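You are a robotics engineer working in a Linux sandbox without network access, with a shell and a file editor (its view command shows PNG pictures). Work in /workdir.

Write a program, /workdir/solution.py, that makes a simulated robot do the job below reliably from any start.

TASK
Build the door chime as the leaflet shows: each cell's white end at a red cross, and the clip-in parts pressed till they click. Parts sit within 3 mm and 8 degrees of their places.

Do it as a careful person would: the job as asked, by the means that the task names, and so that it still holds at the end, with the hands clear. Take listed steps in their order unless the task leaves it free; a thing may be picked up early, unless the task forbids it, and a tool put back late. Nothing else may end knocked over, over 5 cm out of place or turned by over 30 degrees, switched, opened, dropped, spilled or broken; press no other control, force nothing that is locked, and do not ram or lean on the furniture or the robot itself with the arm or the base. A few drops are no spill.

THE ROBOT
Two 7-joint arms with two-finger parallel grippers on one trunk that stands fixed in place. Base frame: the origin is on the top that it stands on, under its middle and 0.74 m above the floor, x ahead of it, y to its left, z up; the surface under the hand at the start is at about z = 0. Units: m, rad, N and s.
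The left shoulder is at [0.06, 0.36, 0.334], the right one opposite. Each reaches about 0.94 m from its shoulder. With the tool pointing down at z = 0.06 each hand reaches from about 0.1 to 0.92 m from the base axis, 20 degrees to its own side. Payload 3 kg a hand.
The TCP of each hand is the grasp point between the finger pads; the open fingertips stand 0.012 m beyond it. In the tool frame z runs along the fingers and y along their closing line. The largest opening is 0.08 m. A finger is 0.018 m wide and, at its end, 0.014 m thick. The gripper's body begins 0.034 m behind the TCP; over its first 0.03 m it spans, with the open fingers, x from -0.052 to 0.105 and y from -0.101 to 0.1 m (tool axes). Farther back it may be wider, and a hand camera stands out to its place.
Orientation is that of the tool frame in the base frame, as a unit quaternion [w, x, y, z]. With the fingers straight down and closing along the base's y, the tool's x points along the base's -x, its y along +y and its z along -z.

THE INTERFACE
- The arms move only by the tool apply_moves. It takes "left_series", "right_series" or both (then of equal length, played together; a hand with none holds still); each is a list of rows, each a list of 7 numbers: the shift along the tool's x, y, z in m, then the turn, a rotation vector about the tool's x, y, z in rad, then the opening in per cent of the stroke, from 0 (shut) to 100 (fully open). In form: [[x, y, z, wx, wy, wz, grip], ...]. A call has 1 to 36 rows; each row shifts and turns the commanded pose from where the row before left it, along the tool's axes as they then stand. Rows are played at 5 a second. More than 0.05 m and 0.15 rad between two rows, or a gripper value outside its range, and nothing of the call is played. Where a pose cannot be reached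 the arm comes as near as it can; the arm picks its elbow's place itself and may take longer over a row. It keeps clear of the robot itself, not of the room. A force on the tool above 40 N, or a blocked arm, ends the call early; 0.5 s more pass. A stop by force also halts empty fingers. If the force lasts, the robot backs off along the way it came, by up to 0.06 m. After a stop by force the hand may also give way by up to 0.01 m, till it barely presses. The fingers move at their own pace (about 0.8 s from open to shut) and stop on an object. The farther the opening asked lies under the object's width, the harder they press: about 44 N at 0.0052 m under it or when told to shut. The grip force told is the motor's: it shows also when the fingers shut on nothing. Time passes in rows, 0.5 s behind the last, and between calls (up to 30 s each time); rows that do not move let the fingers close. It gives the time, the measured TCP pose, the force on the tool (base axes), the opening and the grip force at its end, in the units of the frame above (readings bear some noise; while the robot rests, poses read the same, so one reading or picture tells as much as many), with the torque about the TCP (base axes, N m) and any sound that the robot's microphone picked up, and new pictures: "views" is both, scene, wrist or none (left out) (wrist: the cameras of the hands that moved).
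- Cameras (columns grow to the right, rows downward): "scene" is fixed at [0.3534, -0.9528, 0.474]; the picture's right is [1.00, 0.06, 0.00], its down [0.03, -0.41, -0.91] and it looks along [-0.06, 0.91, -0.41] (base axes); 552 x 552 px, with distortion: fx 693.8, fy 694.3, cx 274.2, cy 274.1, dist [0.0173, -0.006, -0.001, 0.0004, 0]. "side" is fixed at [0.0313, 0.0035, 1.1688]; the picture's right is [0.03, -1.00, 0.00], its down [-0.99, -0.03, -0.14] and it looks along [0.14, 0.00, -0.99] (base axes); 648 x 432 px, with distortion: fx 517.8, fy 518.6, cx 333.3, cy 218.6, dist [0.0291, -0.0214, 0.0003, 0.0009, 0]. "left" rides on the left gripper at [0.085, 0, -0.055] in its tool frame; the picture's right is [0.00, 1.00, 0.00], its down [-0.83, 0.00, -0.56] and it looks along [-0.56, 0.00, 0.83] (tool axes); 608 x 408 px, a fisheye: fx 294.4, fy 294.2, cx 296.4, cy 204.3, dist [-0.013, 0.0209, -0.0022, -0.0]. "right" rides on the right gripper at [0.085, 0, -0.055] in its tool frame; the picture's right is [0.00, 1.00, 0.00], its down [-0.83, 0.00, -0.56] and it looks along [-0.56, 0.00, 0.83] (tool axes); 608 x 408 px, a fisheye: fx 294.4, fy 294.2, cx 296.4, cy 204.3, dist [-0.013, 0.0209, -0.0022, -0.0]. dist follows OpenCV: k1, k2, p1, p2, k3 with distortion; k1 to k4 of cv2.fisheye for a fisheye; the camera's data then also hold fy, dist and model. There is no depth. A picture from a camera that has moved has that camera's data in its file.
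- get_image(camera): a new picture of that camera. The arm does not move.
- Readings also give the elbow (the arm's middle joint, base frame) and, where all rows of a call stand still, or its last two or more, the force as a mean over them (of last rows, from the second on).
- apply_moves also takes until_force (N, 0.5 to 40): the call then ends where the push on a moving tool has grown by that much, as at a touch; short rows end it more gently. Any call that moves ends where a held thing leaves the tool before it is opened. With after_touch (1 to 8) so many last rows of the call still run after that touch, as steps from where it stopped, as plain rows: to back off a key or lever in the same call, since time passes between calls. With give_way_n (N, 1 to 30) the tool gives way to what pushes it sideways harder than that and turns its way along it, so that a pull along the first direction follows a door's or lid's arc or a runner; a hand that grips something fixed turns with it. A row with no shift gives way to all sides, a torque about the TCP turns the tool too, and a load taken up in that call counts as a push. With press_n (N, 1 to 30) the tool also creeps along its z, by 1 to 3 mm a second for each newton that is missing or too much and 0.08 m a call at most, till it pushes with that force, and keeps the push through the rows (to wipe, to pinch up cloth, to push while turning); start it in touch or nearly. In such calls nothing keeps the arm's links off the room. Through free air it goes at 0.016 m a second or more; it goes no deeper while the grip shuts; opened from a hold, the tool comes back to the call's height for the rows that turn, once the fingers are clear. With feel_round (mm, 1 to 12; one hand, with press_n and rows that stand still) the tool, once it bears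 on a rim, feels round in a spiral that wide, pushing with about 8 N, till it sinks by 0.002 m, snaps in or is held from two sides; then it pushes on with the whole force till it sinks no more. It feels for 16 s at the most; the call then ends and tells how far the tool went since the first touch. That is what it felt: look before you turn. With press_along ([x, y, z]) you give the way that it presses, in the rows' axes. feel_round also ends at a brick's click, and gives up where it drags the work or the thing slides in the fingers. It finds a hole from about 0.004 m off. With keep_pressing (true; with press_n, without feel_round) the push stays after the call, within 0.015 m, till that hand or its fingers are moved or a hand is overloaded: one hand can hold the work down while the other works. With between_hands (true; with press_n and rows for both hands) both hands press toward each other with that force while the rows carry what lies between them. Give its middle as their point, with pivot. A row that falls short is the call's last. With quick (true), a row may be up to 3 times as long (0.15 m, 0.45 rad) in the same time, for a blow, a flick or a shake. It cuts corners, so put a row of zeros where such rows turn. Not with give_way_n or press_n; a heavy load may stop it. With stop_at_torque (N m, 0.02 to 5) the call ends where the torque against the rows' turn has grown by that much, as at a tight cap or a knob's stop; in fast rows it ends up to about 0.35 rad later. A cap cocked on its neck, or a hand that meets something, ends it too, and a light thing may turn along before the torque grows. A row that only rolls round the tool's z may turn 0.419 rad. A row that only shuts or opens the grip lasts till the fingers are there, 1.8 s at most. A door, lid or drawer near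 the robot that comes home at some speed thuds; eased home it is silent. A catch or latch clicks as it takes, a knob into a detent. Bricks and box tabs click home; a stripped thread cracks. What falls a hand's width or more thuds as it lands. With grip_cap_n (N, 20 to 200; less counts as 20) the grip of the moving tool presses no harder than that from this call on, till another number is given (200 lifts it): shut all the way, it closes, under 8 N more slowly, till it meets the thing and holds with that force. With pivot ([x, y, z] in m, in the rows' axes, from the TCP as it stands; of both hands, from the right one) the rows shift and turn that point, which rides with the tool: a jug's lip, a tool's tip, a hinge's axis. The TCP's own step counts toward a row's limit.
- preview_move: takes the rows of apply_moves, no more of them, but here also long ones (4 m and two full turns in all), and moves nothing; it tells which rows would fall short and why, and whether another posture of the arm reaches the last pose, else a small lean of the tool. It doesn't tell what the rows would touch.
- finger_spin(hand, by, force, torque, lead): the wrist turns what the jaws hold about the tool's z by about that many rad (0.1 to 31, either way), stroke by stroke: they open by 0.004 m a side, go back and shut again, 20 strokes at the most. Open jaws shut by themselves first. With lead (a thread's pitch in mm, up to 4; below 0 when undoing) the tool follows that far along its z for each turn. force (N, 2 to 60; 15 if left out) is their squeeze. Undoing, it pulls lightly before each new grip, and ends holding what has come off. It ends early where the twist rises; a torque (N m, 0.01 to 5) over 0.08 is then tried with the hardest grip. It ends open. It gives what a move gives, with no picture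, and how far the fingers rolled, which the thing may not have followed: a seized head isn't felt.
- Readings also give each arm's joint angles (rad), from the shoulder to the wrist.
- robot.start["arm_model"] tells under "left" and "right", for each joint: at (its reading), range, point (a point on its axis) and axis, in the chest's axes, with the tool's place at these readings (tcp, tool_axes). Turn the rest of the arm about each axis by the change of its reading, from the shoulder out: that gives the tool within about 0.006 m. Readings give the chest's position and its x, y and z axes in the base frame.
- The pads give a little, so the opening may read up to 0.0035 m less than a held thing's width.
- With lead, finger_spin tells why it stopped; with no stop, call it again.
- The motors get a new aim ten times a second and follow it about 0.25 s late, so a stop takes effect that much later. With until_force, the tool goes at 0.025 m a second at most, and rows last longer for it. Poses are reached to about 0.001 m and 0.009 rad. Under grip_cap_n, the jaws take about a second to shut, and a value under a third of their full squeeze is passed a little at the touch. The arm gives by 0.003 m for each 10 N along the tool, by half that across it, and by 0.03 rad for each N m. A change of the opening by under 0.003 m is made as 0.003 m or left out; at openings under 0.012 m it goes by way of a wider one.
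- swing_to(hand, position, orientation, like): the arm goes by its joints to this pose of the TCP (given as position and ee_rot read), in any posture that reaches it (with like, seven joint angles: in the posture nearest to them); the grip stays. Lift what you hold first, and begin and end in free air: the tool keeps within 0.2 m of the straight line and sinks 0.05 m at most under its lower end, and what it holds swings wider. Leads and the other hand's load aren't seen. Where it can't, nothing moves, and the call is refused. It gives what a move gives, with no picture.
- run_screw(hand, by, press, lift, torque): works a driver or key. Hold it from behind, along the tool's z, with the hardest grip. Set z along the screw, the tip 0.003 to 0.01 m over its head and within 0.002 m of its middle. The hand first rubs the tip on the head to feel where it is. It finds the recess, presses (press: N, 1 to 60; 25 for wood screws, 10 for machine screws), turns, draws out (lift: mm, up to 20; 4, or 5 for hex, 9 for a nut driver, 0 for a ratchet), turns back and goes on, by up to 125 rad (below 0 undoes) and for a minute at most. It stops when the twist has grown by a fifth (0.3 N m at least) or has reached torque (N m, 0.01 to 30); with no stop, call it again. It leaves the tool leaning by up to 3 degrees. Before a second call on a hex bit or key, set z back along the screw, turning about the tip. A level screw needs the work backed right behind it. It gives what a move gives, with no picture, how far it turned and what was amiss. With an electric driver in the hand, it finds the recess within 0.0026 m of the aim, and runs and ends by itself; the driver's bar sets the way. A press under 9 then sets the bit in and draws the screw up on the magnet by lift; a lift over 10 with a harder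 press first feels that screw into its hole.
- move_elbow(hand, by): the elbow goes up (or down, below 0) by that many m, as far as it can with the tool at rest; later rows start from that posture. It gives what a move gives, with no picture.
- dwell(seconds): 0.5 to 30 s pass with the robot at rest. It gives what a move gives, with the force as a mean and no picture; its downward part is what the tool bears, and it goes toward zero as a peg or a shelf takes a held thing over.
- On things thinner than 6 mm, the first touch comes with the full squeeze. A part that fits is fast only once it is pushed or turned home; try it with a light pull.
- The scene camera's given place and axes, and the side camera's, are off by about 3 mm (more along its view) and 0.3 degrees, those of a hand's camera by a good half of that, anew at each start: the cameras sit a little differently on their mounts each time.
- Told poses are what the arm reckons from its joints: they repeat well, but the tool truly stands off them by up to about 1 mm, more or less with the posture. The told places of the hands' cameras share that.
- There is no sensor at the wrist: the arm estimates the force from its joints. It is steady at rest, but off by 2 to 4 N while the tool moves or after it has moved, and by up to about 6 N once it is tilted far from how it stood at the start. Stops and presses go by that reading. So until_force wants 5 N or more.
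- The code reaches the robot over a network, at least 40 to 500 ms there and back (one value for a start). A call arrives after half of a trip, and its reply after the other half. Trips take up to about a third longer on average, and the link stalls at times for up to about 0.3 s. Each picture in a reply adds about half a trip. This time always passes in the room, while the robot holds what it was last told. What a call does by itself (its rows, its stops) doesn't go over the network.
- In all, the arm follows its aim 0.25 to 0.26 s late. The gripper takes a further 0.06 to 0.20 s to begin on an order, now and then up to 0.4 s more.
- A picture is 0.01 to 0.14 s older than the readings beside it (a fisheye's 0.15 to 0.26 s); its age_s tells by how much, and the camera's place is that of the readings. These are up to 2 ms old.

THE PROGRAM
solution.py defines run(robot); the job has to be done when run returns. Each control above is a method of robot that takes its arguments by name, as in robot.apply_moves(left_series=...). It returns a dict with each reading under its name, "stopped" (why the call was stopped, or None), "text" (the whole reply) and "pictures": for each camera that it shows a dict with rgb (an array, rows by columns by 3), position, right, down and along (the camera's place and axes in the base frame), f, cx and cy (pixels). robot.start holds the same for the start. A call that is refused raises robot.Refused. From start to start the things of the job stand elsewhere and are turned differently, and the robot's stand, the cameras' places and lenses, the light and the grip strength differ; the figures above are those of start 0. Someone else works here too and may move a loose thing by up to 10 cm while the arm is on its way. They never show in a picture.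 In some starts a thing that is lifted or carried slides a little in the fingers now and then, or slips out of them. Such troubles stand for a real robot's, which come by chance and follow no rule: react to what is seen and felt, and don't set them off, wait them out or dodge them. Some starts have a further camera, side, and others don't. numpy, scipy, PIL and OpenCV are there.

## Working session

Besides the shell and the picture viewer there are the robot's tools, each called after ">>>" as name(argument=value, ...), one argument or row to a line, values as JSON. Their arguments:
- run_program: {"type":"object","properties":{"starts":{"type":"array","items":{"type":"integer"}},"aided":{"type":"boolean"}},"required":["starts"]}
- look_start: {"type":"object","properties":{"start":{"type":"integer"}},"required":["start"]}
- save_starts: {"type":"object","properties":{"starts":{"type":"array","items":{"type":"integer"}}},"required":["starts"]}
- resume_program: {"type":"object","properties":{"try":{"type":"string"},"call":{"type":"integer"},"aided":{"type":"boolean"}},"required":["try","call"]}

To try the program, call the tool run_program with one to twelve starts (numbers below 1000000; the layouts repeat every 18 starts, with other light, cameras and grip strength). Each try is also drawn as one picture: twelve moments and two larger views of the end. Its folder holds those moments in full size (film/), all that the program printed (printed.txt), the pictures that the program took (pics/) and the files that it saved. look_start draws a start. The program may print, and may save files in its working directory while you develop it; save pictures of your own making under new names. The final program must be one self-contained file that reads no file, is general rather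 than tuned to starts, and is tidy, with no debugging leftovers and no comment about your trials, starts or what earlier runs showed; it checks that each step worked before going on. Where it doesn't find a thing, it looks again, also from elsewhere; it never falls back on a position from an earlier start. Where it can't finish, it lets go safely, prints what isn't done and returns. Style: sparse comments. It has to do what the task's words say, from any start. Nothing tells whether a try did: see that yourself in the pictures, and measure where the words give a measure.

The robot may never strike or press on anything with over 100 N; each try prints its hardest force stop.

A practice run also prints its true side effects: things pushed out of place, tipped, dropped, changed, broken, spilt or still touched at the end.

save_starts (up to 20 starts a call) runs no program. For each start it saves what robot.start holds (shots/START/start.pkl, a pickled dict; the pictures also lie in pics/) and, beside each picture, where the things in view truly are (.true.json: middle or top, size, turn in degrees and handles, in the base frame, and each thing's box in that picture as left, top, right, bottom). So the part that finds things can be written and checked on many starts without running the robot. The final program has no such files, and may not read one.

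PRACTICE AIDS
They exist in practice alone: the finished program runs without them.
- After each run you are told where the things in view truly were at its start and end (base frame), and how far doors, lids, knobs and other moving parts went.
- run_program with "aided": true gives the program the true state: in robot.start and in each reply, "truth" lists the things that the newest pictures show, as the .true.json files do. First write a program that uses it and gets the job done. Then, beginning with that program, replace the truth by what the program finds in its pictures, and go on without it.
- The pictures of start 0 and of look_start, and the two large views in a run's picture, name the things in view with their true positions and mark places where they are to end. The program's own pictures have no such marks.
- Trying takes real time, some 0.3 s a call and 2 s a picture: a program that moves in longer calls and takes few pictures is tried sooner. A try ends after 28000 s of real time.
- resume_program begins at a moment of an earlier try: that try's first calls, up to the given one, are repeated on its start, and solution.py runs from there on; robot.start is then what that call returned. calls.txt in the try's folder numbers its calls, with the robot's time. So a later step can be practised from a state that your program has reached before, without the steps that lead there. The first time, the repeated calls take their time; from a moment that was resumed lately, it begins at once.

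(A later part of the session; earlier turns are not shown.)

>>> run_program(
  starts=[0,1,2,4,5,6,7,9,10,13,15,16],
  aided=true,
)

```text
start 0: the program ran to its end; ended at 28 s after 12 calls; force stops 0; side effects: none; picture: runs/011_start0/film.png
truly, at the start (base frame, m): long tone bar middle [0.35, 0.305, 0.019], turned -90.0 degrees; short tone bar middle [0.4, 0.305, 0.019], turned -90.0 degrees; chime cell middle [0.372, -0.197, 0.017], turned 180.0 degrees; chime cell middle [0.372, -0.283, 0.017], turned 180.0 degrees; bar mount middle [0.381, 0.185, 0.008], turned 45.0 degrees; bar mount middle [0.293, 0.22, 0.008], turned -30.0 degrees; bar mount middle [0.207, 0.31, 0.008], turned -2.0 degrees; bar mount middle [0.232, 0.41, 0.008], turned 13.0 degrees; long resonator middle [0.43, 0.043, 0.01], turned -103.0 degrees; short resonator middle [0.113, 0.238, 0.01], turned -137.0 degrees; striker coil middle [0.44, -0.204, 0.012], turned 7.0 degrees; striker coil middle [0.249, -0.404, 0.012], turned 33.0 degrees; terminal block middle [0.148, -0.245, 0.007], turned -36.0 degrees; cell strap middle [0.235, -0.233, 0.006], turned 124.0 degrees; door chime leaflet middle [0.591, 0.02, 0.133], turned -92.0 degrees
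truly, at the end (base frame, m): long tone bar middle [0.35, 0.305, 0.019], turned -90.0 degrees; short tone bar middle [0.4, 0.305, 0.019], turned -90.0 degrees; chime cell middle [0.372, -0.197, 0.017], turned 180.0 degrees; chime cell middle [0.372, -0.283, 0.017], turned 180.0 degrees; bar mount middle [0.381, 0.185, 0.008], turned 45.0 degrees; bar mount middle [0.293, 0.22, 0.008], turned -30.0 degrees; bar mount middle [0.207, 0.31, 0.008], turned -2.0 degrees; bar mount middle [0.232, 0.41, 0.008], turned 13.0 degrees; long resonator middle [0.43, 0.043, 0.01], turned -103.0 degrees; short resonator middle [0.113, 0.238, 0.01], turned -137.0 degrees; striker coil middle [0.44, -0.204, 0.012], turned 7.0 degrees; striker coil middle [0.249, -0.404, 0.012], turned 33.0 degrees; terminal block middle [0.148, -0.245, 0.007], turned -36.0 degrees; cell strap middle [0.235, -0.233, 0.006], turned 124.0 degrees; tape measure middle [0.62, -0.56, 0.033], turned -75.0 degrees
   [v000] clock 0.0 real 0
   [v001] clock 0.0 real 0
TROUBLE the left arm stopped: stopped in row 5 (left hand): the arm was blocked (hand on something outside); the commanded pose is now the measured one
   [v002] clock 9.0 real 80
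0.28 0.47 [-0.27 -0.1  -0.07 -0.11 -0.17  0.03] [ 0.23 -0.44  0.05 -2.53  0.17  1.51  0.23]
   [v003] clock 11.2 real 100
0.28 0.15 [-0.37 -0.1  -0.47  0.12  0.3  -0.39] [-0.11 -0.33 -0.38 -2.42 -0.36  1.54 -0.34]
TROUBLE the left arm stopped: stopped in row 5 (left hand): the arm was blocked (hand on something outside); the commanded pose is now the measured one
TROUBLE the right arm stopped: stopped in row 12 (right hand): the arm was blocked (hand on something outside); the commanded pose is now the measured one
   [v004] clock 23.3 real 223
0.28 -0.15 [-0.77 -0.2  -0.47 -0.14  0.19 -0.08] [-0.21 -0.4   0.67 -2.41  0.43  1.49  0.25]
   [v005] clock 25.6 real 244
0.28 -0.47 [-0.17  0.1  -0.67  0.22  0.08 -0.07] [-0.53 -0.45  0.23 -2.53 -0.1   1.53 -0.33]
TROUBLE the right arm stopped: stopped in row 5 (right hand): the arm was blocked (hand on something outside); the commanded pose is now the measured one

start 1: the program ran to its end; ended at 0 s after 0 calls; force stops 0; side effects: none; picture: runs/011_start1/film.png
truly, at the start (base frame, m): long tone bar middle [0.45, 0.505, 0.019], turned -90.0 degrees; short tone bar middle [0.5, 0.505, 0.019], turned -90.0 degrees; chime cell middle [0.472, 0.003, 0.017], turned 180.0 degrees; chime cell middle [0.472, -0.083, 0.017], turned 180.0 degrees; bar mount middle [0.617, 0.47, 0.008], turned 116.0 degrees; bar mount middle [0.418, 0.39, 0.008], turned 108.0 degrees; bar mount middle [0.526, 0.345, 0.008], turned 12.0 degrees; bar mount middle [0.268, 0.639, 0.008], turned -66.0 degrees; long resonator middle [0.272, 0.53, 0.01], turned -141.0 degrees; short resonator middle [0.388, 0.467, 0.01], turned -111.0 degrees; striker coil middle [0.407, -0.128, 0.012], turned -13.0 degrees; striker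 coil middle [0.351, 0.005, 0.012], turned -35.0 degrees; terminal block middle [0.21, -0.228, 0.007], turned -37.0 degrees; cell strap middle [0.555, -0.081, 0.006], turned -86.0 degrees; door chime leaflet middle [0.679, 0.173, 0.133], turned -89.0 degrees; chime back plate middle [0.345, 0.22, 0.022], turned -90.0 degrees
truly, at the end (base frame, m): long tone bar middle [0.45, 0.505, 0.019], turned -90.0 degrees; short tone bar middle [0.5, 0.505, 0.019], turned -90.0 degrees; chime cell middle [0.472, 0.003, 0.017], turned 180.0 degrees; chime cell middle [0.472, -0.083, 0.017], turned 180.0 degrees; bar mount middle [0.617, 0.47, 0.008], turned 116.0 degrees; bar mount middle [0.418, 0.39, 0.008], turned 108.0 degrees; bar mount middle [0.526, 0.345, 0.008], turned 12.0 degrees; bar mount middle [0.268, 0.639, 0.008], turned -66.0 degrees; long resonator middle [0.272, 0.53, 0.01], turned -141.0 degrees; short resonator middle [0.388, 0.467, 0.01], turned -111.0 degrees; striker coil middle [0.407, -0.128, 0.012], turned -13.0 degrees; striker coil middle [0.351, 0.005, 0.012], turned -35.0 degrees; terminal block middle [0.21, -0.228, 0.007], turned -37.0 degrees; cell strap middle [0.555, -0.081, 0.006], turned -86.0 degrees; door chime leaflet middle [0.679, 0.173, 0.133], turned -89.0 degrees; chime back plate middle [0.345, 0.22, 0.022], turned -90.0 degrees
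   [v000] clock 0.0 real 0
   [v001] clock 0.0 real 0
TROUBLE no way for the right arm
TROUBLE no way for the right arm
TROUBLE no way for the right arm
TROUBLE no way for the right arm
TROUBLE no way for the left arm
TROUBLE no way for the left arm
TROUBLE no way for the left arm
TROUBLE no way for the left arm

start 2: the program ran to its end; ended at 2 s after 1 calls; force stops 0; side effects: none; picture: runs/011_start2/film.png
truly, at the start (base frame, m): long tone bar middle [0.4, 0.155, 0.019], turned -90.0 degrees; short tone bar middle [0.45, 0.155, 0.019], turned -90.0 degrees; chime cell middle [0.422, -0.347, 0.017], turned 180.0 degrees; chime cell middle [0.422, -0.433, 0.017], turned 180.0 degrees; bar mount middle [0.119, -0.118, 0.008], turned 34.0 degrees; bar mount middle [0.451, -0.093, 0.008], turned 30.0 degrees; bar mount middle [0.338, 0.134, 0.008], turned 177.0 degrees; bar mount middle [0.295, 0.129, 0.008], turned -52.0 degrees; long resonator middle [0.177, 0.066, 0.01], turned -23.0 degrees; short resonator middle [0.146, 0.243, 0.01], turned -169.0 degrees; striker coil middle [0.471, -0.222, 0.012], turned 41.0 degrees; striker coil middle [0.319, -0.421, 0.012], turned -114.0 degrees; terminal block middle [0.333, -0.503, 0.007], turned -16.0 degrees; cell strap middle [0.467, -0.487, 0.006], turned -89.0 degrees; door chime leaflet middle [0.646, -0.132, 0.133], turned -87.0 degrees
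truly, at the end (base frame, m): long tone bar middle [0.4, 0.155, 0.019], turned -90.0 degrees; short tone bar middle [0.45, 0.155, 0.019], turned -90.0 degrees; chime cell middle [0.422, -0.347, 0.017], turned 180.0 degrees; chime cell middle [0.422, -0.433, 0.017], turned 180.0 degrees; bar mount middle [0.119, -0.118, 0.008], turned 34.0 degrees; bar mount middle [0.451, -0.093, 0.008], turned 30.0 degrees; bar mount middle [0.338, 0.134, 0.008], turned 177.0 degrees; bar mount middle [0.295, 0.129, 0.008], turned -52.0 degrees; long resonator middle [0.177, 0.066, 0.01], turned -23.0 degrees; short resonator middle [0.146, 0.243, 0.01], turned -169.0 degrees; striker coil middle [0.471, -0.222, 0.012], turned 41.0 degrees; striker coil middle [0.319, -0.421, 0.012], turned -114.0 degrees; terminal block middle [0.333, -0.503, 0.007], turned -16.0 degrees; cell strap middle [0.467, -0.487, 0.006], turned -89.0 degrees; door chime leaflet middle [0.646, -0.132, 0.133], turned -87.0 degrees
   [v000] clock 0.0 real 0
   [v001] clock 0.0 real 0
TROUBLE no way for the left arm
TROUBLE no way for the left arm
TROUBLE no way for the left arm
TROUBLE no way for the left arm
TROUBLE no way for the left arm
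TROUBLE no way for the left arm
TROUBLE no way for the left arm
TROUBLE no way for the left arm

start 4: the program ran to its end; ended at 0 s after 0 calls; force stops 0; side effects: none; picture: runs/011_start4/film.png
truly, at the start (base frame, m): long tone bar middle [0.45, 0.305, 0.019], turned -90.0 degrees; short tone bar middle [0.5, 0.305, 0.019], turned -90.0 degrees; chime cell middle [0.472, -0.197, 0.017], turned 180.0 degrees; chime cell middle [0.472, -0.283, 0.017], turned 180.0 degrees; bar mount middle [0.221, 0.345, 0.008], turned -92.0 degrees; bar mount middle [0.57, 0.258, 0.008], turned -90.0 degrees; bar mount middle [0.51, 0.084, 0.008], turned 43.0 degrees; bar mount middle [0.278, 0.19, 0.008], turned -163.0 degrees; long resonator middle [0.358, 0.392, 0.01], turned 165.0 degrees; short resonator middle [0.601, 0.323, 0.01], turned 104.0 degrees; striker coil middle [0.333, -0.215, 0.012], turned -62.0 degrees; striker coil middle [0.215, -0.37, 0.012], turned 2.0 degrees; terminal block middle [0.355, -0.413, 0.007], turned 111.0 degrees; cell strap middle [0.529, -0.159, 0.006], turned -168.0 degrees; door chime leaflet middle [0.68, -0.039, 0.133], turned -88.0 degrees; chime back plate middle [0.345, 0.02, 0.022], turned -90.0 degrees
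truly, at the end (base frame, m): long tone bar middle [0.45, 0.305, 0.019], turned -90.0 degrees; short tone bar middle [0.5, 0.305, 0.019], turned -90.0 degrees; chime cell middle [0.472, -0.197, 0.017], turned 180.0 degrees; chime cell middle [0.472, -0.283, 0.017], turned 180.0 degrees; bar mount middle [0.221, 0.345, 0.008], turned -92.0 degrees; bar mount middle [0.57, 0.258, 0.008], turned -90.0 degrees; bar mount middle [0.51, 0.084, 0.008], turned 43.0 degrees; bar mount middle [0.278, 0.19, 0.008], turned -163.0 degrees; long resonator middle [0.358, 0.392, 0.01], turned 165.0 degrees; short resonator middle [0.601, 0.323, 0.01], turned 104.0 degrees; striker coil middle [0.333, -0.215, 0.012], turned -62.0 degrees; striker coil middle [0.215, -0.37, 0.012], turned 2.0 degrees; terminal block middle [0.355, -0.413, 0.007], turned 111.0 degrees; cell strap middle [0.529, -0.159, 0.006], turned -168.0 degrees; door chime leaflet middle [0.68, -0.039, 0.133], turned -88.0 degrees; chime back plate middle [0.345, 0.02, 0.022], turned -90.0 degrees
   [v000] clock 0.0 real 0
   [v001] clock 0.0 real 0
TROUBLE no way for the right arm
TROUBLE no way for the right arm
TROUBLE no way for the right arm
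TROUBLE no way for the right arm
TROUBLE no way for the left arm
TROUBLE no way for the left arm
TROUBLE no way for the left arm
TROUBLE no way for the left arm

start 5: the program ran to its end; ended at 26 s after 11 calls; force stops 0; side effects: none; picture: runs/011_start5/film.png
truly, at the start (base frame, m): long tone bar middle [0.45, 0.505, 0.019], turned -90.0 degrees; short tone bar middle [0.5, 0.505, 0.019], turned -90.0 degrees; chime cell middle [0.472, 0.003, 0.017], turned 180.0 degrees; chime cell middle [0.472, -0.083, 0.017], turned 180.0 degrees; bar mount middle [0.507, 0.209, 0.008], turned -58.0 degrees; bar mount middle [0.399, 0.571, 0.008], turned -9.0 degrees; bar mount middle [0.499, 0.296, 0.008], turned 168.0 degrees; bar mount middle [0.56, 0.542, 0.008], turned 41.0 degrees; long resonator middle [0.154, 0.536, 0.01], turned -91.0 degrees; short resonator middle [0.285, 0.444, 0.01], turned -143.0 degrees; striker coil middle [0.146, 0.124, 0.012], turned 138.0 degrees; striker coil middle [0.498, -0.219, 0.012], turned -170.0 degrees; terminal block middle [0.53, -0.099, 0.007], turned -112.0 degrees; cell strap middle [0.395, -0.173, 0.006], turned 49.0 degrees; door chime leaflet middle [0.684, 0.138, 0.133], turned -93.0 degrees; chime back plate middle [0.345, 0.22, 0.022], turned -90.0 degrees
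truly, at the end (base frame, m): long tone bar middle [0.45, 0.505, 0.019], turned -90.0 degrees; short tone bar middle [0.5, 0.505, 0.019], turned -90.0 degrees; chime cell middle [0.472, 0.003, 0.017], turned 180.0 degrees; chime cell middle [0.472, -0.083, 0.017], turned 180.0 degrees; bar mount middle [0.507, 0.209, 0.008], turned -58.0 degrees; bar mount middle [0.399, 0.571, 0.008], turned -9.0 degrees; bar mount middle [0.499, 0.296, 0.008], turned 168.0 degrees; bar mount middle [0.56, 0.542, 0.008], turned 41.0 degrees; long resonator middle [0.154, 0.536, 0.01], turned -91.0 degrees; short resonator middle [0.285, 0.444, 0.01], turned -143.0 degrees; striker coil middle [0.146, 0.124, 0.012], turned 138.0 degrees; striker coil middle [0.498, -0.219, 0.012], turned -170.0 degrees; terminal block middle [0.53, -0.099, 0.007], turned -112.0 degrees; cell strap middle [0.395, -0.173, 0.006], turned 49.0 degrees; tape measure middle [0.72, -0.36, 0.033], turned -75.0 degrees
   [v000] clock 0.0 real 0
   [v001] clock 0.0 real 0
   [v002] clock 7.3 real 66
0.5 0.47 [ 0.23 -0.3   0.23 -0.18 -0.17  0.18] [ 0.39  0.22 -0.23 -1.8   0.13  1.42  0.13]
   [v003] clock 9.0 real 84
0.28 0.47 [-0.27  0.9   0.33  0.28 -0.03  0.15] [ 0.46 -0.45 -0.17 -2.53  0.12  1.53  0.3 ]
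   [v004] clock 11.1 real 107
0.28 0.15 [-2.17  0.5   0.83 -0.1   0.08 -0.33] [ 0.14 -0.39 -0.61 -2.41 -0.42  1.5  -0.26]
   [v005] clock 12.9 real 128
0.5 0.15 [ 0.43 -0.1  -0.47  0.    0.19  0.  ] [ 0.17  0.34 -0.58 -1.69 -0.06  1.43 -0.43]
   [v006] clock 19.0 real 178
0.5 -0.15 [ 0.63 -1.   -0.47 -0.36 -0.17 -0.01] [-0.28  0.37  0.72 -1.69  0.01  1.44  0.47]
   [v007] clock 21.4 real 202
0.28 -0.15 [-0.07 -0.3  -0.27  0.14  0.08  0.08] [-0.26 -0.42  0.71 -2.41  0.45  1.49  0.23]
   [v008] clock 23.5 real 222
0.28 -0.47 [-0.37 -0.1  -0.07  0.08 -0.03 -0.14] [-0.56 -0.45  0.26 -2.53 -0.09  1.53 -0.34]
   [v009] clock 25.9 real 239
0.5 -0.47 [-0.67  0.    0.33 -0.03 -0.03 -0.11] [-0.49  0.22  0.34 -1.8  -0.15  1.42 -0.12]

start 6: the program ran to its end; ended at 17 s after 6 calls; force stops 0; side effects: none; picture: runs/011_start6/film.png
truly, at the start (base frame, m): long tone bar middle [0.4, 0.305, 0.019], turned -90.0 degrees; short tone bar middle [0.45, 0.305, 0.019], turned -90.0 degrees; chime cell middle [0.422, -0.197, 0.017], turned 180.0 degrees; chime cell middle [0.422, -0.283, 0.017], turned 180.0 degrees; bar mount middle [0.431, 0.165, 0.008], turned -176.0 degrees; bar mount middle [0.428, 0.079, 0.008], turned 131.0 degrees; bar mount middle [0.32, 0.238, 0.008], turned 15.0 degrees; bar mount middle [0.482, 0.118, 0.008], turned 71.0 degrees; long resonator middle [0.229, 0.361, 0.01], turned 113.0 degrees; short resonator middle [0.342, 0.304, 0.01], turned -105.0 degrees; striker coil middle [0.217, -0.202, 0.012], turned -121.0 degrees; striker coil middle [0.277, -0.361, 0.012], turned -3.0 degrees; terminal block middle [0.473, -0.084, 0.007], turned 57.0 degrees; cell strap middle [0.498, -0.211, 0.006], turned 176.0 degrees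; door chime leaflet middle [0.624, 0.009, 0.133], turned -89.0 degrees
truly, at the end (base frame, m): long tone bar middle [0.4, 0.305, 0.019], turned -90.0 degrees; short tone bar middle [0.45, 0.305, 0.019], turned -90.0 degrees; chime cell middle [0.422, -0.197, 0.017], turned 180.0 degrees; chime cell middle [0.422, -0.283, 0.017], turned 180.0 degrees; bar mount middle [0.431, 0.165, 0.008], turned -176.0 degrees; bar mount middle [0.428, 0.079, 0.008], turned 131.0 degrees; bar mount middle [0.32, 0.238, 0.008], turned 15.0 degrees; bar mount middle [0.482, 0.118, 0.008], turned 71.0 degrees; long resonator middle [0.229, 0.361, 0.01], turned 113.0 degrees; short resonator middle [0.342, 0.304, 0.01], turned -105.0 degrees; striker coil middle [0.217, -0.202, 0.012], turned -121.0 degrees; striker coil middle [0.277, -0.361, 0.012], turned -3.0 degrees; terminal block middle [0.473, -0.084, 0.007], turned 57.0 degrees; cell strap middle [0.498, -0.211, 0.006], turned 176.0 degrees; tape measure middle [0.67, -0.56, 0.033], turned -75.0 degrees
   [v000] clock 0.0 real 0
   [v001] clock 0.0 real 0
TROUBLE no way for the right arm
TROUBLE no way for the right arm
TROUBLE no way for the right arm
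TROUBLE no way for the right arm
   [v002] clock 11.6 real 96
0.5 -0.15 [-0.27 -0.7   0.43 -0.03 -0.03 -0.11] [ 0.24  0.29  0.11 -1.69  0.16  1.42  0.33]
   [v003] clock 13.5 real 115
0.28 -0.15 [-0.17  0.   -0.47 -0.03 -0.03 -0.11] [ 0.31 -0.32  0.19 -2.42  0.32  1.56  0.39]
   [v004] clock 15.6 real 141
0.28 -0.47 [ 1.03  0.4  -0.97  0.03  0.3   0.11] [-0.03 -0.44 -0.23 -2.52 -0.22  1.5  -0.16]
   [v005] clock 17.2 real 159
0.5 -0.47 [ 0.53  0.4   0.63  0.03 -0.03  0.11] [ 0.01  0.22 -0.21 -1.8  -0.07  1.43 -0.2 ]

start 7: the program ran to its end; ended at 29 s after 12 calls; force stops 0; side effects: none; picture: runs/011_start7/film.png
truly, at the start (base frame, m): long tone bar middle [0.45, 0.205, 0.019], turned -90.0 degrees; short tone bar middle [0.5, 0.205, 0.019], turned -90.0 degrees; chime cell middle [0.472, -0.297, 0.017], turned 180.0 degrees; chime cell middle [0.472, -0.383, 0.017], turned 180.0 degrees; bar mount middle [0.364, 0.266, 0.008], turned -38.0 degrees; bar mount middle [0.304, 0.239, 0.008], turned 92.0 degrees; bar mount middle [0.318, 0.297, 0.008], turned -99.0 degrees; bar mount middle [0.399, 0.31, 0.008], turned -33.0 degrees; long resonator middle [0.172, 0.204, 0.01], turned -34.0 degrees; short resonator middle [0.36, 0.136, 0.01], turned -154.0 degrees; striker coil middle [0.525, -0.208, 0.012], turned -21.0 degrees; striker coil middle [0.425, -0.536, 0.012], turned -91.0 degrees; terminal block middle [0.209, -0.158, 0.007], turned 33.0 degrees; cell strap middle [0.365, -0.32, 0.006], turned 111.0 degrees; door chime leaflet middle [0.679, -0.119, 0.133], turned -90.0 degrees; chime back plate middle [0.345, -0.08, 0.022], turned -90.0 degrees
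truly, at the end (base frame, m): long tone bar middle [0.45, 0.205, 0.019], turned -90.0 degrees; short tone bar middle [0.5, 0.205, 0.019], turned -90.0 degrees; chime cell middle [0.472, -0.297, 0.017], turned 180.0 degrees; chime cell middle [0.472, -0.383, 0.017], turned 180.0 degrees; bar mount middle [0.364, 0.266, 0.008], turned -38.0 degrees; bar mount middle [0.304, 0.239, 0.008], turned 92.0 degrees; bar mount middle [0.318, 0.297, 0.008], turned -99.0 degrees; bar mount middle [0.399, 0.31, 0.008], turned -33.0 degrees; long resonator middle [0.172, 0.204, 0.01], turned -34.0 degrees; short resonator middle [0.36, 0.136, 0.01], turned -154.0 degrees; striker coil middle [0.525, -0.208, 0.012], turned -21.0 degrees; striker coil middle [0.425, -0.536, 0.012], turned -91.0 degrees; terminal block middle [0.209, -0.158, 0.007], turned 33.0 degrees; cell strap middle [0.365, -0.32, 0.006], turned 111.0 degrees; tape measure middle [0.72, -0.66, 0.033], turned -75.0 degrees; door chime leaflet middle [0.679, -0.119, 0.133], turned -90.0 degrees
   [v000] clock 0.0 real 0
   [v001] clock 0.0 real 0
   [v002] clock 6.6 real 56
0.5 0.47 [-0.17  0.2   0.13  0.03 -0.06  0.11] [ 0.07  0.21  0.12 -1.8   0.08  1.43  0.18]
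   [v003] clock 8.7 real 78
0.28 0.47 [-0.07 -0.1  -0.47 -0.11 -0.03  0.03] [ 0.11 -0.44  0.16 -2.52  0.2   1.5   0.19]
   [v004] clock 11.1 real 102
0.28 0.15 [-0.27 -0.2   0.33  0.04  0.19 -0.25] [-0.22 -0.33 -0.28 -2.42 -0.34  1.55 -0.36]
   [v005] clock 13.3 real 127
0.5 0.15 [ 0.03  1.4   0.13 -0.12 -0.06  0.39] [-0.14  0.29 -0.21 -1.7  -0.15  1.43 -0.35]
   [v006] clock 22.1 real 196
0.5 -0.15 [-0.37 -0.6  -0.37  0.25  0.08  0.04] [-0.26  0.36  0.69 -1.7   0.03  1.44  0.45]
   [v007] clock 24.1 real 214
0.28 -0.15 [ 0.03  0.6   0.63 -0.14  0.08 -0.08] [-0.27 -0.42  0.72 -2.4   0.45  1.48  0.23]
   [v008] clock 26.6 real 233
0.28 -0.47 [-0.87 -0.2   0.13 -0.03  0.19 -0.11] [-0.55 -0.45  0.24 -2.53 -0.09  1.53 -0.33]
   [v009] clock 28.8 real 248
0.5 -0.47 [ 0.83  0.9  -0.07 -0.14  0.19 -0.08] [-0.47  0.23  0.32 -1.79 -0.15  1.41 -0.12]

start 9: the program ran to its end; ended at 11 s after 2 calls; force stops 0; side effects: none; picture: runs/011_start9/film.png
truly, at the start (base frame, m): long tone bar middle [0.45, 0.255, 0.019], turned -90.0 degrees; short tone bar middle [0.5, 0.255, 0.019], turned -90.0 degrees; chime cell middle [0.472, -0.247, 0.017], turned 180.0 degrees; chime cell middle [0.472, -0.333, 0.017], turned 180.0 degrees; bar mount middle [0.58, 0.291, 0.008], turned 117.0 degrees; bar mount middle [0.405, 0.172, 0.008], turned 109.0 degrees; bar mount middle [0.504, 0.079, 0.008], turned -30.0 degrees; bar mount middle [0.21, 0.051, 0.008], turned -26.0 degrees; long resonator middle [0.219, 0.296, 0.01], turned -88.0 degrees; short resonator middle [0.328, 0.271, 0.01], turned 175.0 degrees; striker coil middle [0.318, -0.365, 0.012], turned -87.0 degrees; striker coil middle [0.31, -0.498, 0.012], turned 103.0 degrees; terminal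 block middle [0.499, -0.097, 0.007], turned -61.0 degrees; cell strap middle [0.399, -0.23, 0.006], turned -122.0 degrees; door chime leaflet middle [0.669, -0.059, 0.133], turned -81.0 degrees; chime back plate middle [0.345, -0.03, 0.022], turned -90.0 degrees
truly, at the end (base frame, m): long tone bar middle [0.45, 0.255, 0.019], turned -90.0 degrees; short tone bar middle [0.5, 0.255, 0.019], turned -90.0 degrees; chime cell middle [0.472, -0.247, 0.017], turned 180.0 degrees; chime cell middle [0.472, -0.333, 0.017], turned 180.0 degrees; bar mount middle [0.58, 0.291, 0.008], turned 117.0 degrees; bar mount middle [0.405, 0.172, 0.008], turned 109.0 degrees; bar mount middle [0.504, 0.079, 0.008], turned -30.0 degrees; bar mount middle [0.21, 0.051, 0.008], turned -26.0 degrees; long resonator middle [0.219, 0.296, 0.01], turned -88.0 degrees; short resonator middle [0.328, 0.271, 0.01], turned 175.0 degrees; striker coil middle [0.318, -0.365, 0.012], turned -87.0 degrees; striker coil middle [0.31, -0.498, 0.012], turned 103.0 degrees; terminal block middle [0.499, -0.097, 0.007], turned -61.0 degrees; cell strap middle [0.399, -0.23, 0.006], turned -122.0 degrees; door chime leaflet middle [0.669, -0.059, 0.133], turned -81.0 degrees; chime back plate middle [0.345, -0.03, 0.022], turned -90.0 degrees
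   [v000] clock 0.0 real 0
   [v001] clock 0.0 real 0
TROUBLE no way for the right arm
TROUBLE no way for the right arm
TROUBLE no way for the right arm
TROUBLE no way for the right arm
TROUBLE no way for the right arm
TROUBLE no way for the right arm
TROUBLE no way for the right arm
TROUBLE no way for the right arm

start 10: the program ran to its end; ended at 24 s after 11 calls; force stops 1, the hardest at 40 N; side effects: none; picture: runs/011_start10/film.png
truly, at the start (base frame, m): long tone bar middle [0.35, 0.255, 0.019], turned -90.0 degrees; short tone bar middle [0.4, 0.255, 0.019], turned -90.0 degrees; chime cell middle [0.372, -0.247, 0.017], turned 180.0 degrees; chime cell middle [0.372, -0.333, 0.017], turned 180.0 degrees; bar mount middle [0.266, 0.147, 0.008], turned 18.0 degrees; bar mount middle [0.38, 0.388, 0.008], turned 6.0 degrees; bar mount middle [0.093, 0.065, 0.008], turned 126.0 degrees; bar mount middle [0.128, 0.194, 0.008], turned -15.0 degrees; long resonator middle [0.525, 0.304, 0.01], turned -121.0 degrees; short resonator middle [0.22, 0.286, 0.01], turned -61.0 degrees; striker coil middle [0.237, -0.412, 0.012], turned -175.0 degrees; striker coil middle [0.446, -0.4, 0.012], turned -4.0 degrees; terminal block middle [0.335, -0.408, 0.007], turned 4.0 degrees; cell strap middle [0.421, -0.158, 0.006], turned -94.0 degrees; door chime leaflet middle [0.583, -0.107, 0.133], turned -85.0 degrees; chime back plate middle [0.245, -0.03, 0.022], turned -90.0 degrees
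truly, at the end (base frame, m): long tone bar middle [0.35, 0.255, 0.019], turned -90.0 degrees; short tone bar middle [0.4, 0.255, 0.019], turned -90.0 degrees; chime cell middle [0.372, -0.247, 0.017], turned 180.0 degrees; chime cell middle [0.372, -0.333, 0.017], turned 180.0 degrees; bar mount middle [0.266, 0.147, 0.008], turned 18.0 degrees; bar mount middle [0.38, 0.388, 0.008], turned 6.0 degrees; bar mount middle [0.093, 0.065, 0.008], turned 126.0 degrees; bar mount middle [0.128, 0.194, 0.008], turned -15.0 degrees; long resonator middle [0.525, 0.304, 0.01], turned -121.0 degrees; short resonator middle [0.22, 0.286, 0.01], turned -61.0 degrees; striker coil middle [0.237, -0.412, 0.012], turned -175.0 degrees; striker coil middle [0.446, -0.4, 0.012], turned -4.0 degrees; terminal block middle [0.335, -0.408, 0.007], turned 4.0 degrees; cell strap middle [0.421, -0.158, 0.006], turned -94.0 degrees; tape measure middle [0.62, -0.61, 0.033], turned -75.0 degrees; door chime leaflet middle [0.583, -0.107, 0.133], turned -85.0 degrees
   [v000] clock 0.0 real 0
   [v001] clock 0.0 real 0
TROUBLE the left arm stopped: stopped in row 5 (left hand): the arm was blocked; the commanded pose is now the measured one
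   [v002] clock 6.7 real 60
0.28 0.47 [ 0.13 -0.3  -0.67  0.14  0.08  0.08] [ 0.12 -0.44  0.15 -2.52  0.2   1.51  0.19]
   [v003] clock 9.2 real 81
0.28 0.15 [-0.37  0.    0.83  0.11  0.08 -0.03] [-0.21 -0.33 -0.29 -2.42 -0.34  1.55 -0.36]
TROUBLE the left arm stopped: stopped in row 5 (left hand): the force on the tool passed its limit at 40 N (the readings are from after the stop); the commanded pose is now the measured one
TROUBLE the left arm stopped: stopped (left hand): the arm was blocked; the commanded pose is now the measured one
TROUBLE the left arm stopped: stopped (left hand): the arm was blocked; the commanded pose is now the measured one
TROUBLE the left arm stopped: stopped (left hand): the arm was blocked; the commanded pose is now the measured one
TROUBLE the right arm stopped: stopped in row 8 (right hand): the arm was blocked (hand on something outside); the commanded pose is now the measured one

start 13: the program ran to its end; ended at 11 s after 2 calls; force stops 0; side effects: none; picture: runs/011_start13/film.png
truly, at the start (base frame, m): long tone bar middle [0.45, 0.205, 0.019], turned -90.0 degrees; short tone bar middle [0.5, 0.205, 0.019], turned -90.0 degrees; chime cell middle [0.472, -0.297, 0.017], turned 180.0 degrees; chime cell middle [0.472, -0.383, 0.017], turned 180.0 degrees; bar mount middle [0.33, 0.239, 0.008], turned -97.0 degrees; bar mount middle [0.555, 0.266, 0.008], turned -16.0 degrees; bar mount middle [0.401, 0.317, 0.008], turned 155.0 degrees; bar mount middle [0.587, 0.152, 0.008], turned 143.0 degrees; long resonator middle [0.334, 0.109, 0.01], turned 26.0 degrees; short resonator middle [0.243, 0.269, 0.01], turned -60.0 degrees; striker coil middle [0.426, -0.567, 0.012], turned -154.0 degrees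; striker coil middle [0.505, -0.109, 0.012], turned -138.0 degrees; terminal block middle [0.376, -0.412, 0.007], turned 175.0 degrees; cell strap middle [0.551, -0.395, 0.006], turned 113.0 degrees; door chime leaflet middle [0.664, -0.105, 0.133], turned -91.0 degrees; chime back plate middle [0.345, -0.08, 0.022], turned -90.0 degrees
truly, at the end (base frame, m): long tone bar middle [0.45, 0.205, 0.019], turned -90.0 degrees; short tone bar middle [0.5, 0.205, 0.019], turned -90.0 degrees; chime cell middle [0.472, -0.297, 0.017], turned 180.0 degrees; chime cell middle [0.472, -0.383, 0.017], turned 180.0 degrees; bar mount middle [0.33, 0.239, 0.008], turned -97.0 degrees; bar mount middle [0.555, 0.266, 0.008], turned -16.0 degrees; bar mount middle [0.401, 0.317, 0.008], turned 155.0 degrees; bar mount middle [0.587, 0.152, 0.008], turned 143.0 degrees; long resonator middle [0.334, 0.109, 0.01], turned 26.0 degrees; short resonator middle [0.243, 0.269, 0.01], turned -60.0 degrees; striker coil middle [0.426, -0.567, 0.012], turned -154.0 degrees; striker coil middle [0.505, -0.109, 0.012], turned -138.0 degrees; terminal block middle [0.376, -0.412, 0.007], turned 175.0 degrees; cell strap middle [0.551, -0.395, 0.006], turned 113.0 degrees; door chime leaflet middle [0.664, -0.105, 0.133], turned -91.0 degrees; chime back plate middle [0.345, -0.08, 0.022], turned -90.0 degrees
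   [v000] clock 0.0 real 0
   [v001] clock 0.0 real 0
TROUBLE no way for the right arm
TROUBLE no way for the right arm
TROUBLE no way for the right arm
TROUBLE no way for the right arm
TROUBLE no way for the right arm
TROUBLE no way for the right arm
TROUBLE no way for the right arm
TROUBLE no way for the right arm

start 15: the program ran to its end; ended at 0 s after 0 calls; force stops 0; side effects: none; picture: runs/011_start15/film.png
truly, at the start (base frame, m): long tone bar middle [0.45, 0.305, 0.019], turned -90.0 degrees; short tone bar middle [0.5, 0.305, 0.019], turned -90.0 degrees; chime cell middle [0.472, -0.197, 0.017], turned 180.0 degrees; chime cell middle [0.472, -0.283, 0.017], turned 180.0 degrees; bar mount middle [0.532, 0.201, 0.008], turned -19.0 degrees; bar mount middle [0.362, 0.238, 0.008], turned 90.0 degrees; bar mount middle [0.664, 0.246, 0.008], turned 154.0 degrees; bar mount middle [0.398, 0.194, 0.008], turned 146.0 degrees; long resonator middle [0.271, 0.317, 0.01], turned 64.0 degrees; short resonator middle [0.366, 0.337, 0.01], turned 115.0 degrees; striker coil middle [0.62, -0.296, 0.012], turned 141.0 degrees; striker coil middle [0.518, -0.08, 0.012], turned 143.0 degrees; terminal block middle [0.396, -0.276, 0.007], turned -92.0 degrees; cell strap middle [0.382, -0.402, 0.006], turned -73.0 degrees; door chime leaflet middle [0.686, -0.023, 0.133], turned -92.0 degrees; chime back plate middle [0.345, 0.02, 0.022], turned -90.0 degrees
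truly, at the end (base frame, m): long tone bar middle [0.45, 0.305, 0.019], turned -90.0 degrees; short tone bar middle [0.5, 0.305, 0.019], turned -90.0 degrees; chime cell middle [0.472, -0.197, 0.017], turned 180.0 degrees; chime cell middle [0.472, -0.283, 0.017], turned 180.0 degrees; bar mount middle [0.532, 0.201, 0.008], turned -19.0 degrees; bar mount middle [0.362, 0.238, 0.008], turned 90.0 degrees; bar mount middle [0.664, 0.246, 0.008], turned 154.0 degrees; bar mount middle [0.398, 0.194, 0.008], turned 146.0 degrees; long resonator middle [0.271, 0.317, 0.01], turned 64.0 degrees; short resonator middle [0.366, 0.337, 0.01], turned 115.0 degrees; striker coil middle [0.62, -0.296, 0.012], turned 141.0 degrees; striker coil middle [0.518, -0.08, 0.012], turned 143.0 degrees; terminal block middle [0.396, -0.276, 0.007], turned -92.0 degrees; cell strap middle [0.382, -0.402, 0.006], turned -73.0 degrees; door chime leaflet middle [0.686, -0.023, 0.133], turned -92.0 degrees; chime back plate middle [0.345, 0.02, 0.022], turned -90.0 degrees
   [v000] clock 0.0 real 0
   [v001] clock 0.0 real 0
TROUBLE no way for the right arm
TROUBLE no way for the right arm
TROUBLE no way for the right arm
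TROUBLE no way for the right arm
TROUBLE no way for the left arm
TROUBLE no way for the left arm
TROUBLE no way for the left arm
TROUBLE no way for the left arm

start 16: the program ran to its end; ended at 23 s after 12 calls; force stops 0; side effects: none; picture: runs/011_start16/film.png
truly, at the start (base frame, m): long tone bar middle [0.4, 0.255, 0.019], turned -90.0 degrees; short tone bar middle [0.45, 0.255, 0.019], turned -90.0 degrees; chime cell middle [0.422, -0.247, 0.017], turned 180.0 degrees; chime cell middle [0.422, -0.333, 0.017], turned 180.0 degrees; bar mount middle [0.162, 0.202, 0.008], turned 41.0 degrees; bar mount middle [0.447, 0.07, 0.008], turned -76.0 degrees; bar mount middle [0.355, 0.358, 0.008], turned -14.0 degrees; bar mount middle [0.145, 0.251, 0.008], turned 71.0 degrees; long resonator middle [0.279, 0.289, 0.01], turned 115.0 degrees; short resonator middle [0.185, 0.144, 0.01], turned 10.0 degrees; striker coil middle [0.099, -0.159, 0.012], turned -38.0 degrees; striker coil middle [0.315, -0.408, 0.012], turned -157.0 degrees; terminal block middle [0.442, -0.153, 0.007], turned -114.0 degrees; cell strap middle [0.27, -0.254, 0.006], turned -61.0 degrees; door chime leaflet middle [0.643, -0.062, 0.133], turned -90.0 degrees
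truly, at the end (base frame, m): long tone bar middle [0.4, 0.255, 0.019], turned -90.0 degrees; short tone bar middle [0.45, 0.255, 0.019], turned -90.0 degrees; chime cell middle [0.422, -0.247, 0.017], turned 180.0 degrees; chime cell middle [0.422, -0.333, 0.017], turned 180.0 degrees; bar mount middle [0.162, 0.202, 0.008], turned 41.0 degrees; bar mount middle [0.447, 0.07, 0.008], turned -76.0 degrees; bar mount middle [0.355, 0.358, 0.008], turned -14.0 degrees; bar mount middle [0.145, 0.251, 0.008], turned 71.0 degrees; long resonator middle [0.279, 0.289, 0.01], turned 115.0 degrees; short resonator middle [0.185, 0.144, 0.01], turned 10.0 degrees; striker coil middle [0.099, -0.159, 0.012], turned -38.0 degrees; striker coil middle [0.315, -0.408, 0.012], turned -157.0 degrees; terminal block middle [0.442, -0.153, 0.007], turned -114.0 degrees; cell strap middle [0.27, -0.254, 0.006], turned -61.0 degrees; tape measure middle [0.67, -0.61, 0.033], turned -75.0 degrees
   [v000] clock 0.0 real 0
   [v001] clock 0.0 real 0
   [v002] clock 5.1 real 48
0.5 0.47 [0.23 0.   0.03 0.03 0.08 0.11] [ 0.07  0.22  0.12 -1.79  0.09  1.42  0.18]
   [v003] clock 6.7 real 66
0.28 0.47 [-0.77  0.1  -0.77  0.14 -0.17  0.08] [ 0.12 -0.45  0.15 -2.53  0.2   1.51  0.19]
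   [v004] clock 8.7 real 86
0.28 0.15 [-0.67  0.2   1.03 -0.28 -0.03 -0.15] [-0.21 -0.33 -0.28 -2.42 -0.34  1.55 -0.36]
   [v005] clock 10.3 real 105
0.5 0.15 [ 0.13  0.3  -0.07  0.22  0.08 -0.07] [-0.14  0.3  -0.22 -1.69 -0.14  1.42 -0.35]
   [v006] clock 17.6 real 165
0.5 -0.15 [-1.57  1.2   0.23 -0.08  0.19  0.14] [-0.25  0.36  0.68 -1.7   0.03  1.43  0.46]
   [v007] clock 19.2 real 180
0.28 -0.15 [-0.37 -0.6  -1.07 -0.14  0.08 -0.08] [-0.27 -0.42  0.72 -2.41  0.45  1.49  0.23]
   [v008] clock 21.2 real 199
0.28 -0.47 [ 0.63 -0.4  -0.97  0.36  0.08  0.01] [-0.57 -0.45  0.26 -2.53 -0.09  1.53 -0.35]
   [v009] clock 22.8 real 215
0.5 -0.47 [0.53 0.9  0.83 0.14 0.08 0.08] [-0.5   0.23  0.34 -1.79 -0.15  1.42 -0.12]
```

```bash
cd /workdir; for d in runs/01[1-9]* runs/02*; do echo $d $(stat -c %y $d/v000.pkl | cut -c12-19) $(stat -c %y $d/v009.pkl | cut -c12-19) $(stat -c %y $d/film | cut -c12-19) $(tail -2 $d/printed.txt | head -1); done
```

```text
runs/011_start0 18:16:39 18:21:51 0.28 -0.47 [-0.17 0.1 -0.67 0.22 0.08 -0.07] [-0.53 -0.45 0.23 -2.53 -0.1 1.53 -0.33]
runs/011_start1 18:16:36 18:17:21 TROUBLE no way for the left arm
runs/011_start10 18:19:44 18:22:58 TROUBLE the left arm stopped: stopped (left hand): the arm was blocked; the commanded pose is now the measured one
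runs/011_start13 18:20:02 18:22:05 TROUBLE no way for the right arm
runs/011_start15 18:18:07 18:18:56 TROUBLE no way for the left arm
runs/011_start16 18:18:07 18:21:41 18:22:11 v clock 22.8 real 215
runs/011_start2 18:16:39 18:17:50 TROUBLE no way for the left arm
runs/011_start4 18:19:32 18:20:24 TROUBLE no way for the left arm
runs/011_start5 18:18:03 18:22:02 18:22:27 v clock 25.9 real 239
runs/011_start6 18:16:37 18:20:05 v clock 17.2 real 159
runs/011_start7 18:18:02 18:22:11 18:22:35 v clock 28.8 real 248
runs/011_start9 18:20:01 18:22:06 TROUBLE no way for the right arm
runs/02*stat: cannot statx 'runs/011_start0/v009.pkl': No such file or directory
stat: cannot statx 'runs/011_start1/v009.pkl': No such file or directory
stat: cannot statx 'runs/011_start10/v009.pkl': No such file or directory
stat: cannot statx 'runs/011_start13/v009.pkl': No such file or directory
stat: cannot statx 'runs/011_start15/v009.pkl': No such file or directory
stat: cannot statx 'runs/011_start2/v009.pkl': No such file or directory
stat: cannot statx 'runs/011_start4/v009.pkl': No such file or directory
stat: cannot statx 'runs/011_start6/v009.pkl': No such file or directory
stat: cannot statx 'runs/011_start9/v009.pkl': No such file or directory
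stat: cannot statx 'runs/02*/v000.pkl': No such file or directory
stat: cannot statx 'runs/02*/v009.pkl': No such file or directory
stat: cannot statx 'runs/02*/film': No such file or directory
tail: cannot open 'runs/02*/printed.txt' for reading: No such file or directory
```

```bash
cd /workdir; cat >> dev.py <<'E'
def loadv(f):
    d=pickle.load(open(f,'rb')); v=View.__new__(View); v.image=d['image'].astype(np.float32)
    for k in ('focal','centre','dist','tool','mount'): setattr(v,k,d[k])
    v.hand=hand_shape(d['width']); v.paints=None; v.d=d; return v
E
cat > x.py <<'E'
from dev import *
save('v/a.png',grid([loadv(f'runs/011_start16/v00{i}.pkl').image for i in (0,2,3,4,5,7)],3))
P=np.array([[pickle.load(open(f'shots/{s}/start.pkl','rb'))[k+'_position'] for k in ('left','right')] for s in range(36)])
print(P.min(0),P.max(0), np.linalg.norm(P[:,0]-P[:,1],axis=1).min())
print([np.round(pickle.load(open(f'shots/{s}/start.pkl','rb'))['left_ee_rot'],2).tolist() for s in range(6)])
E
python x.py
```

```text
[[ 0.35  0.07  0.24]
 [ 0.46 -0.42  0.24]] [[0.66 0.5  0.34]
 [0.66 0.09 0.34]] 0.3671040315768815
[[0.0, 0.0, 1.0, 0.0], [0.0, 0.0, 1.0, 0.0], [0.0, 0.0, 1.0, 0.0], [0.0, 0.0, 1.0, 0.0], [0.0, 0.0, 1.0, -0.0], [-0.0, 0.0, 1.0, -0.0]]
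```

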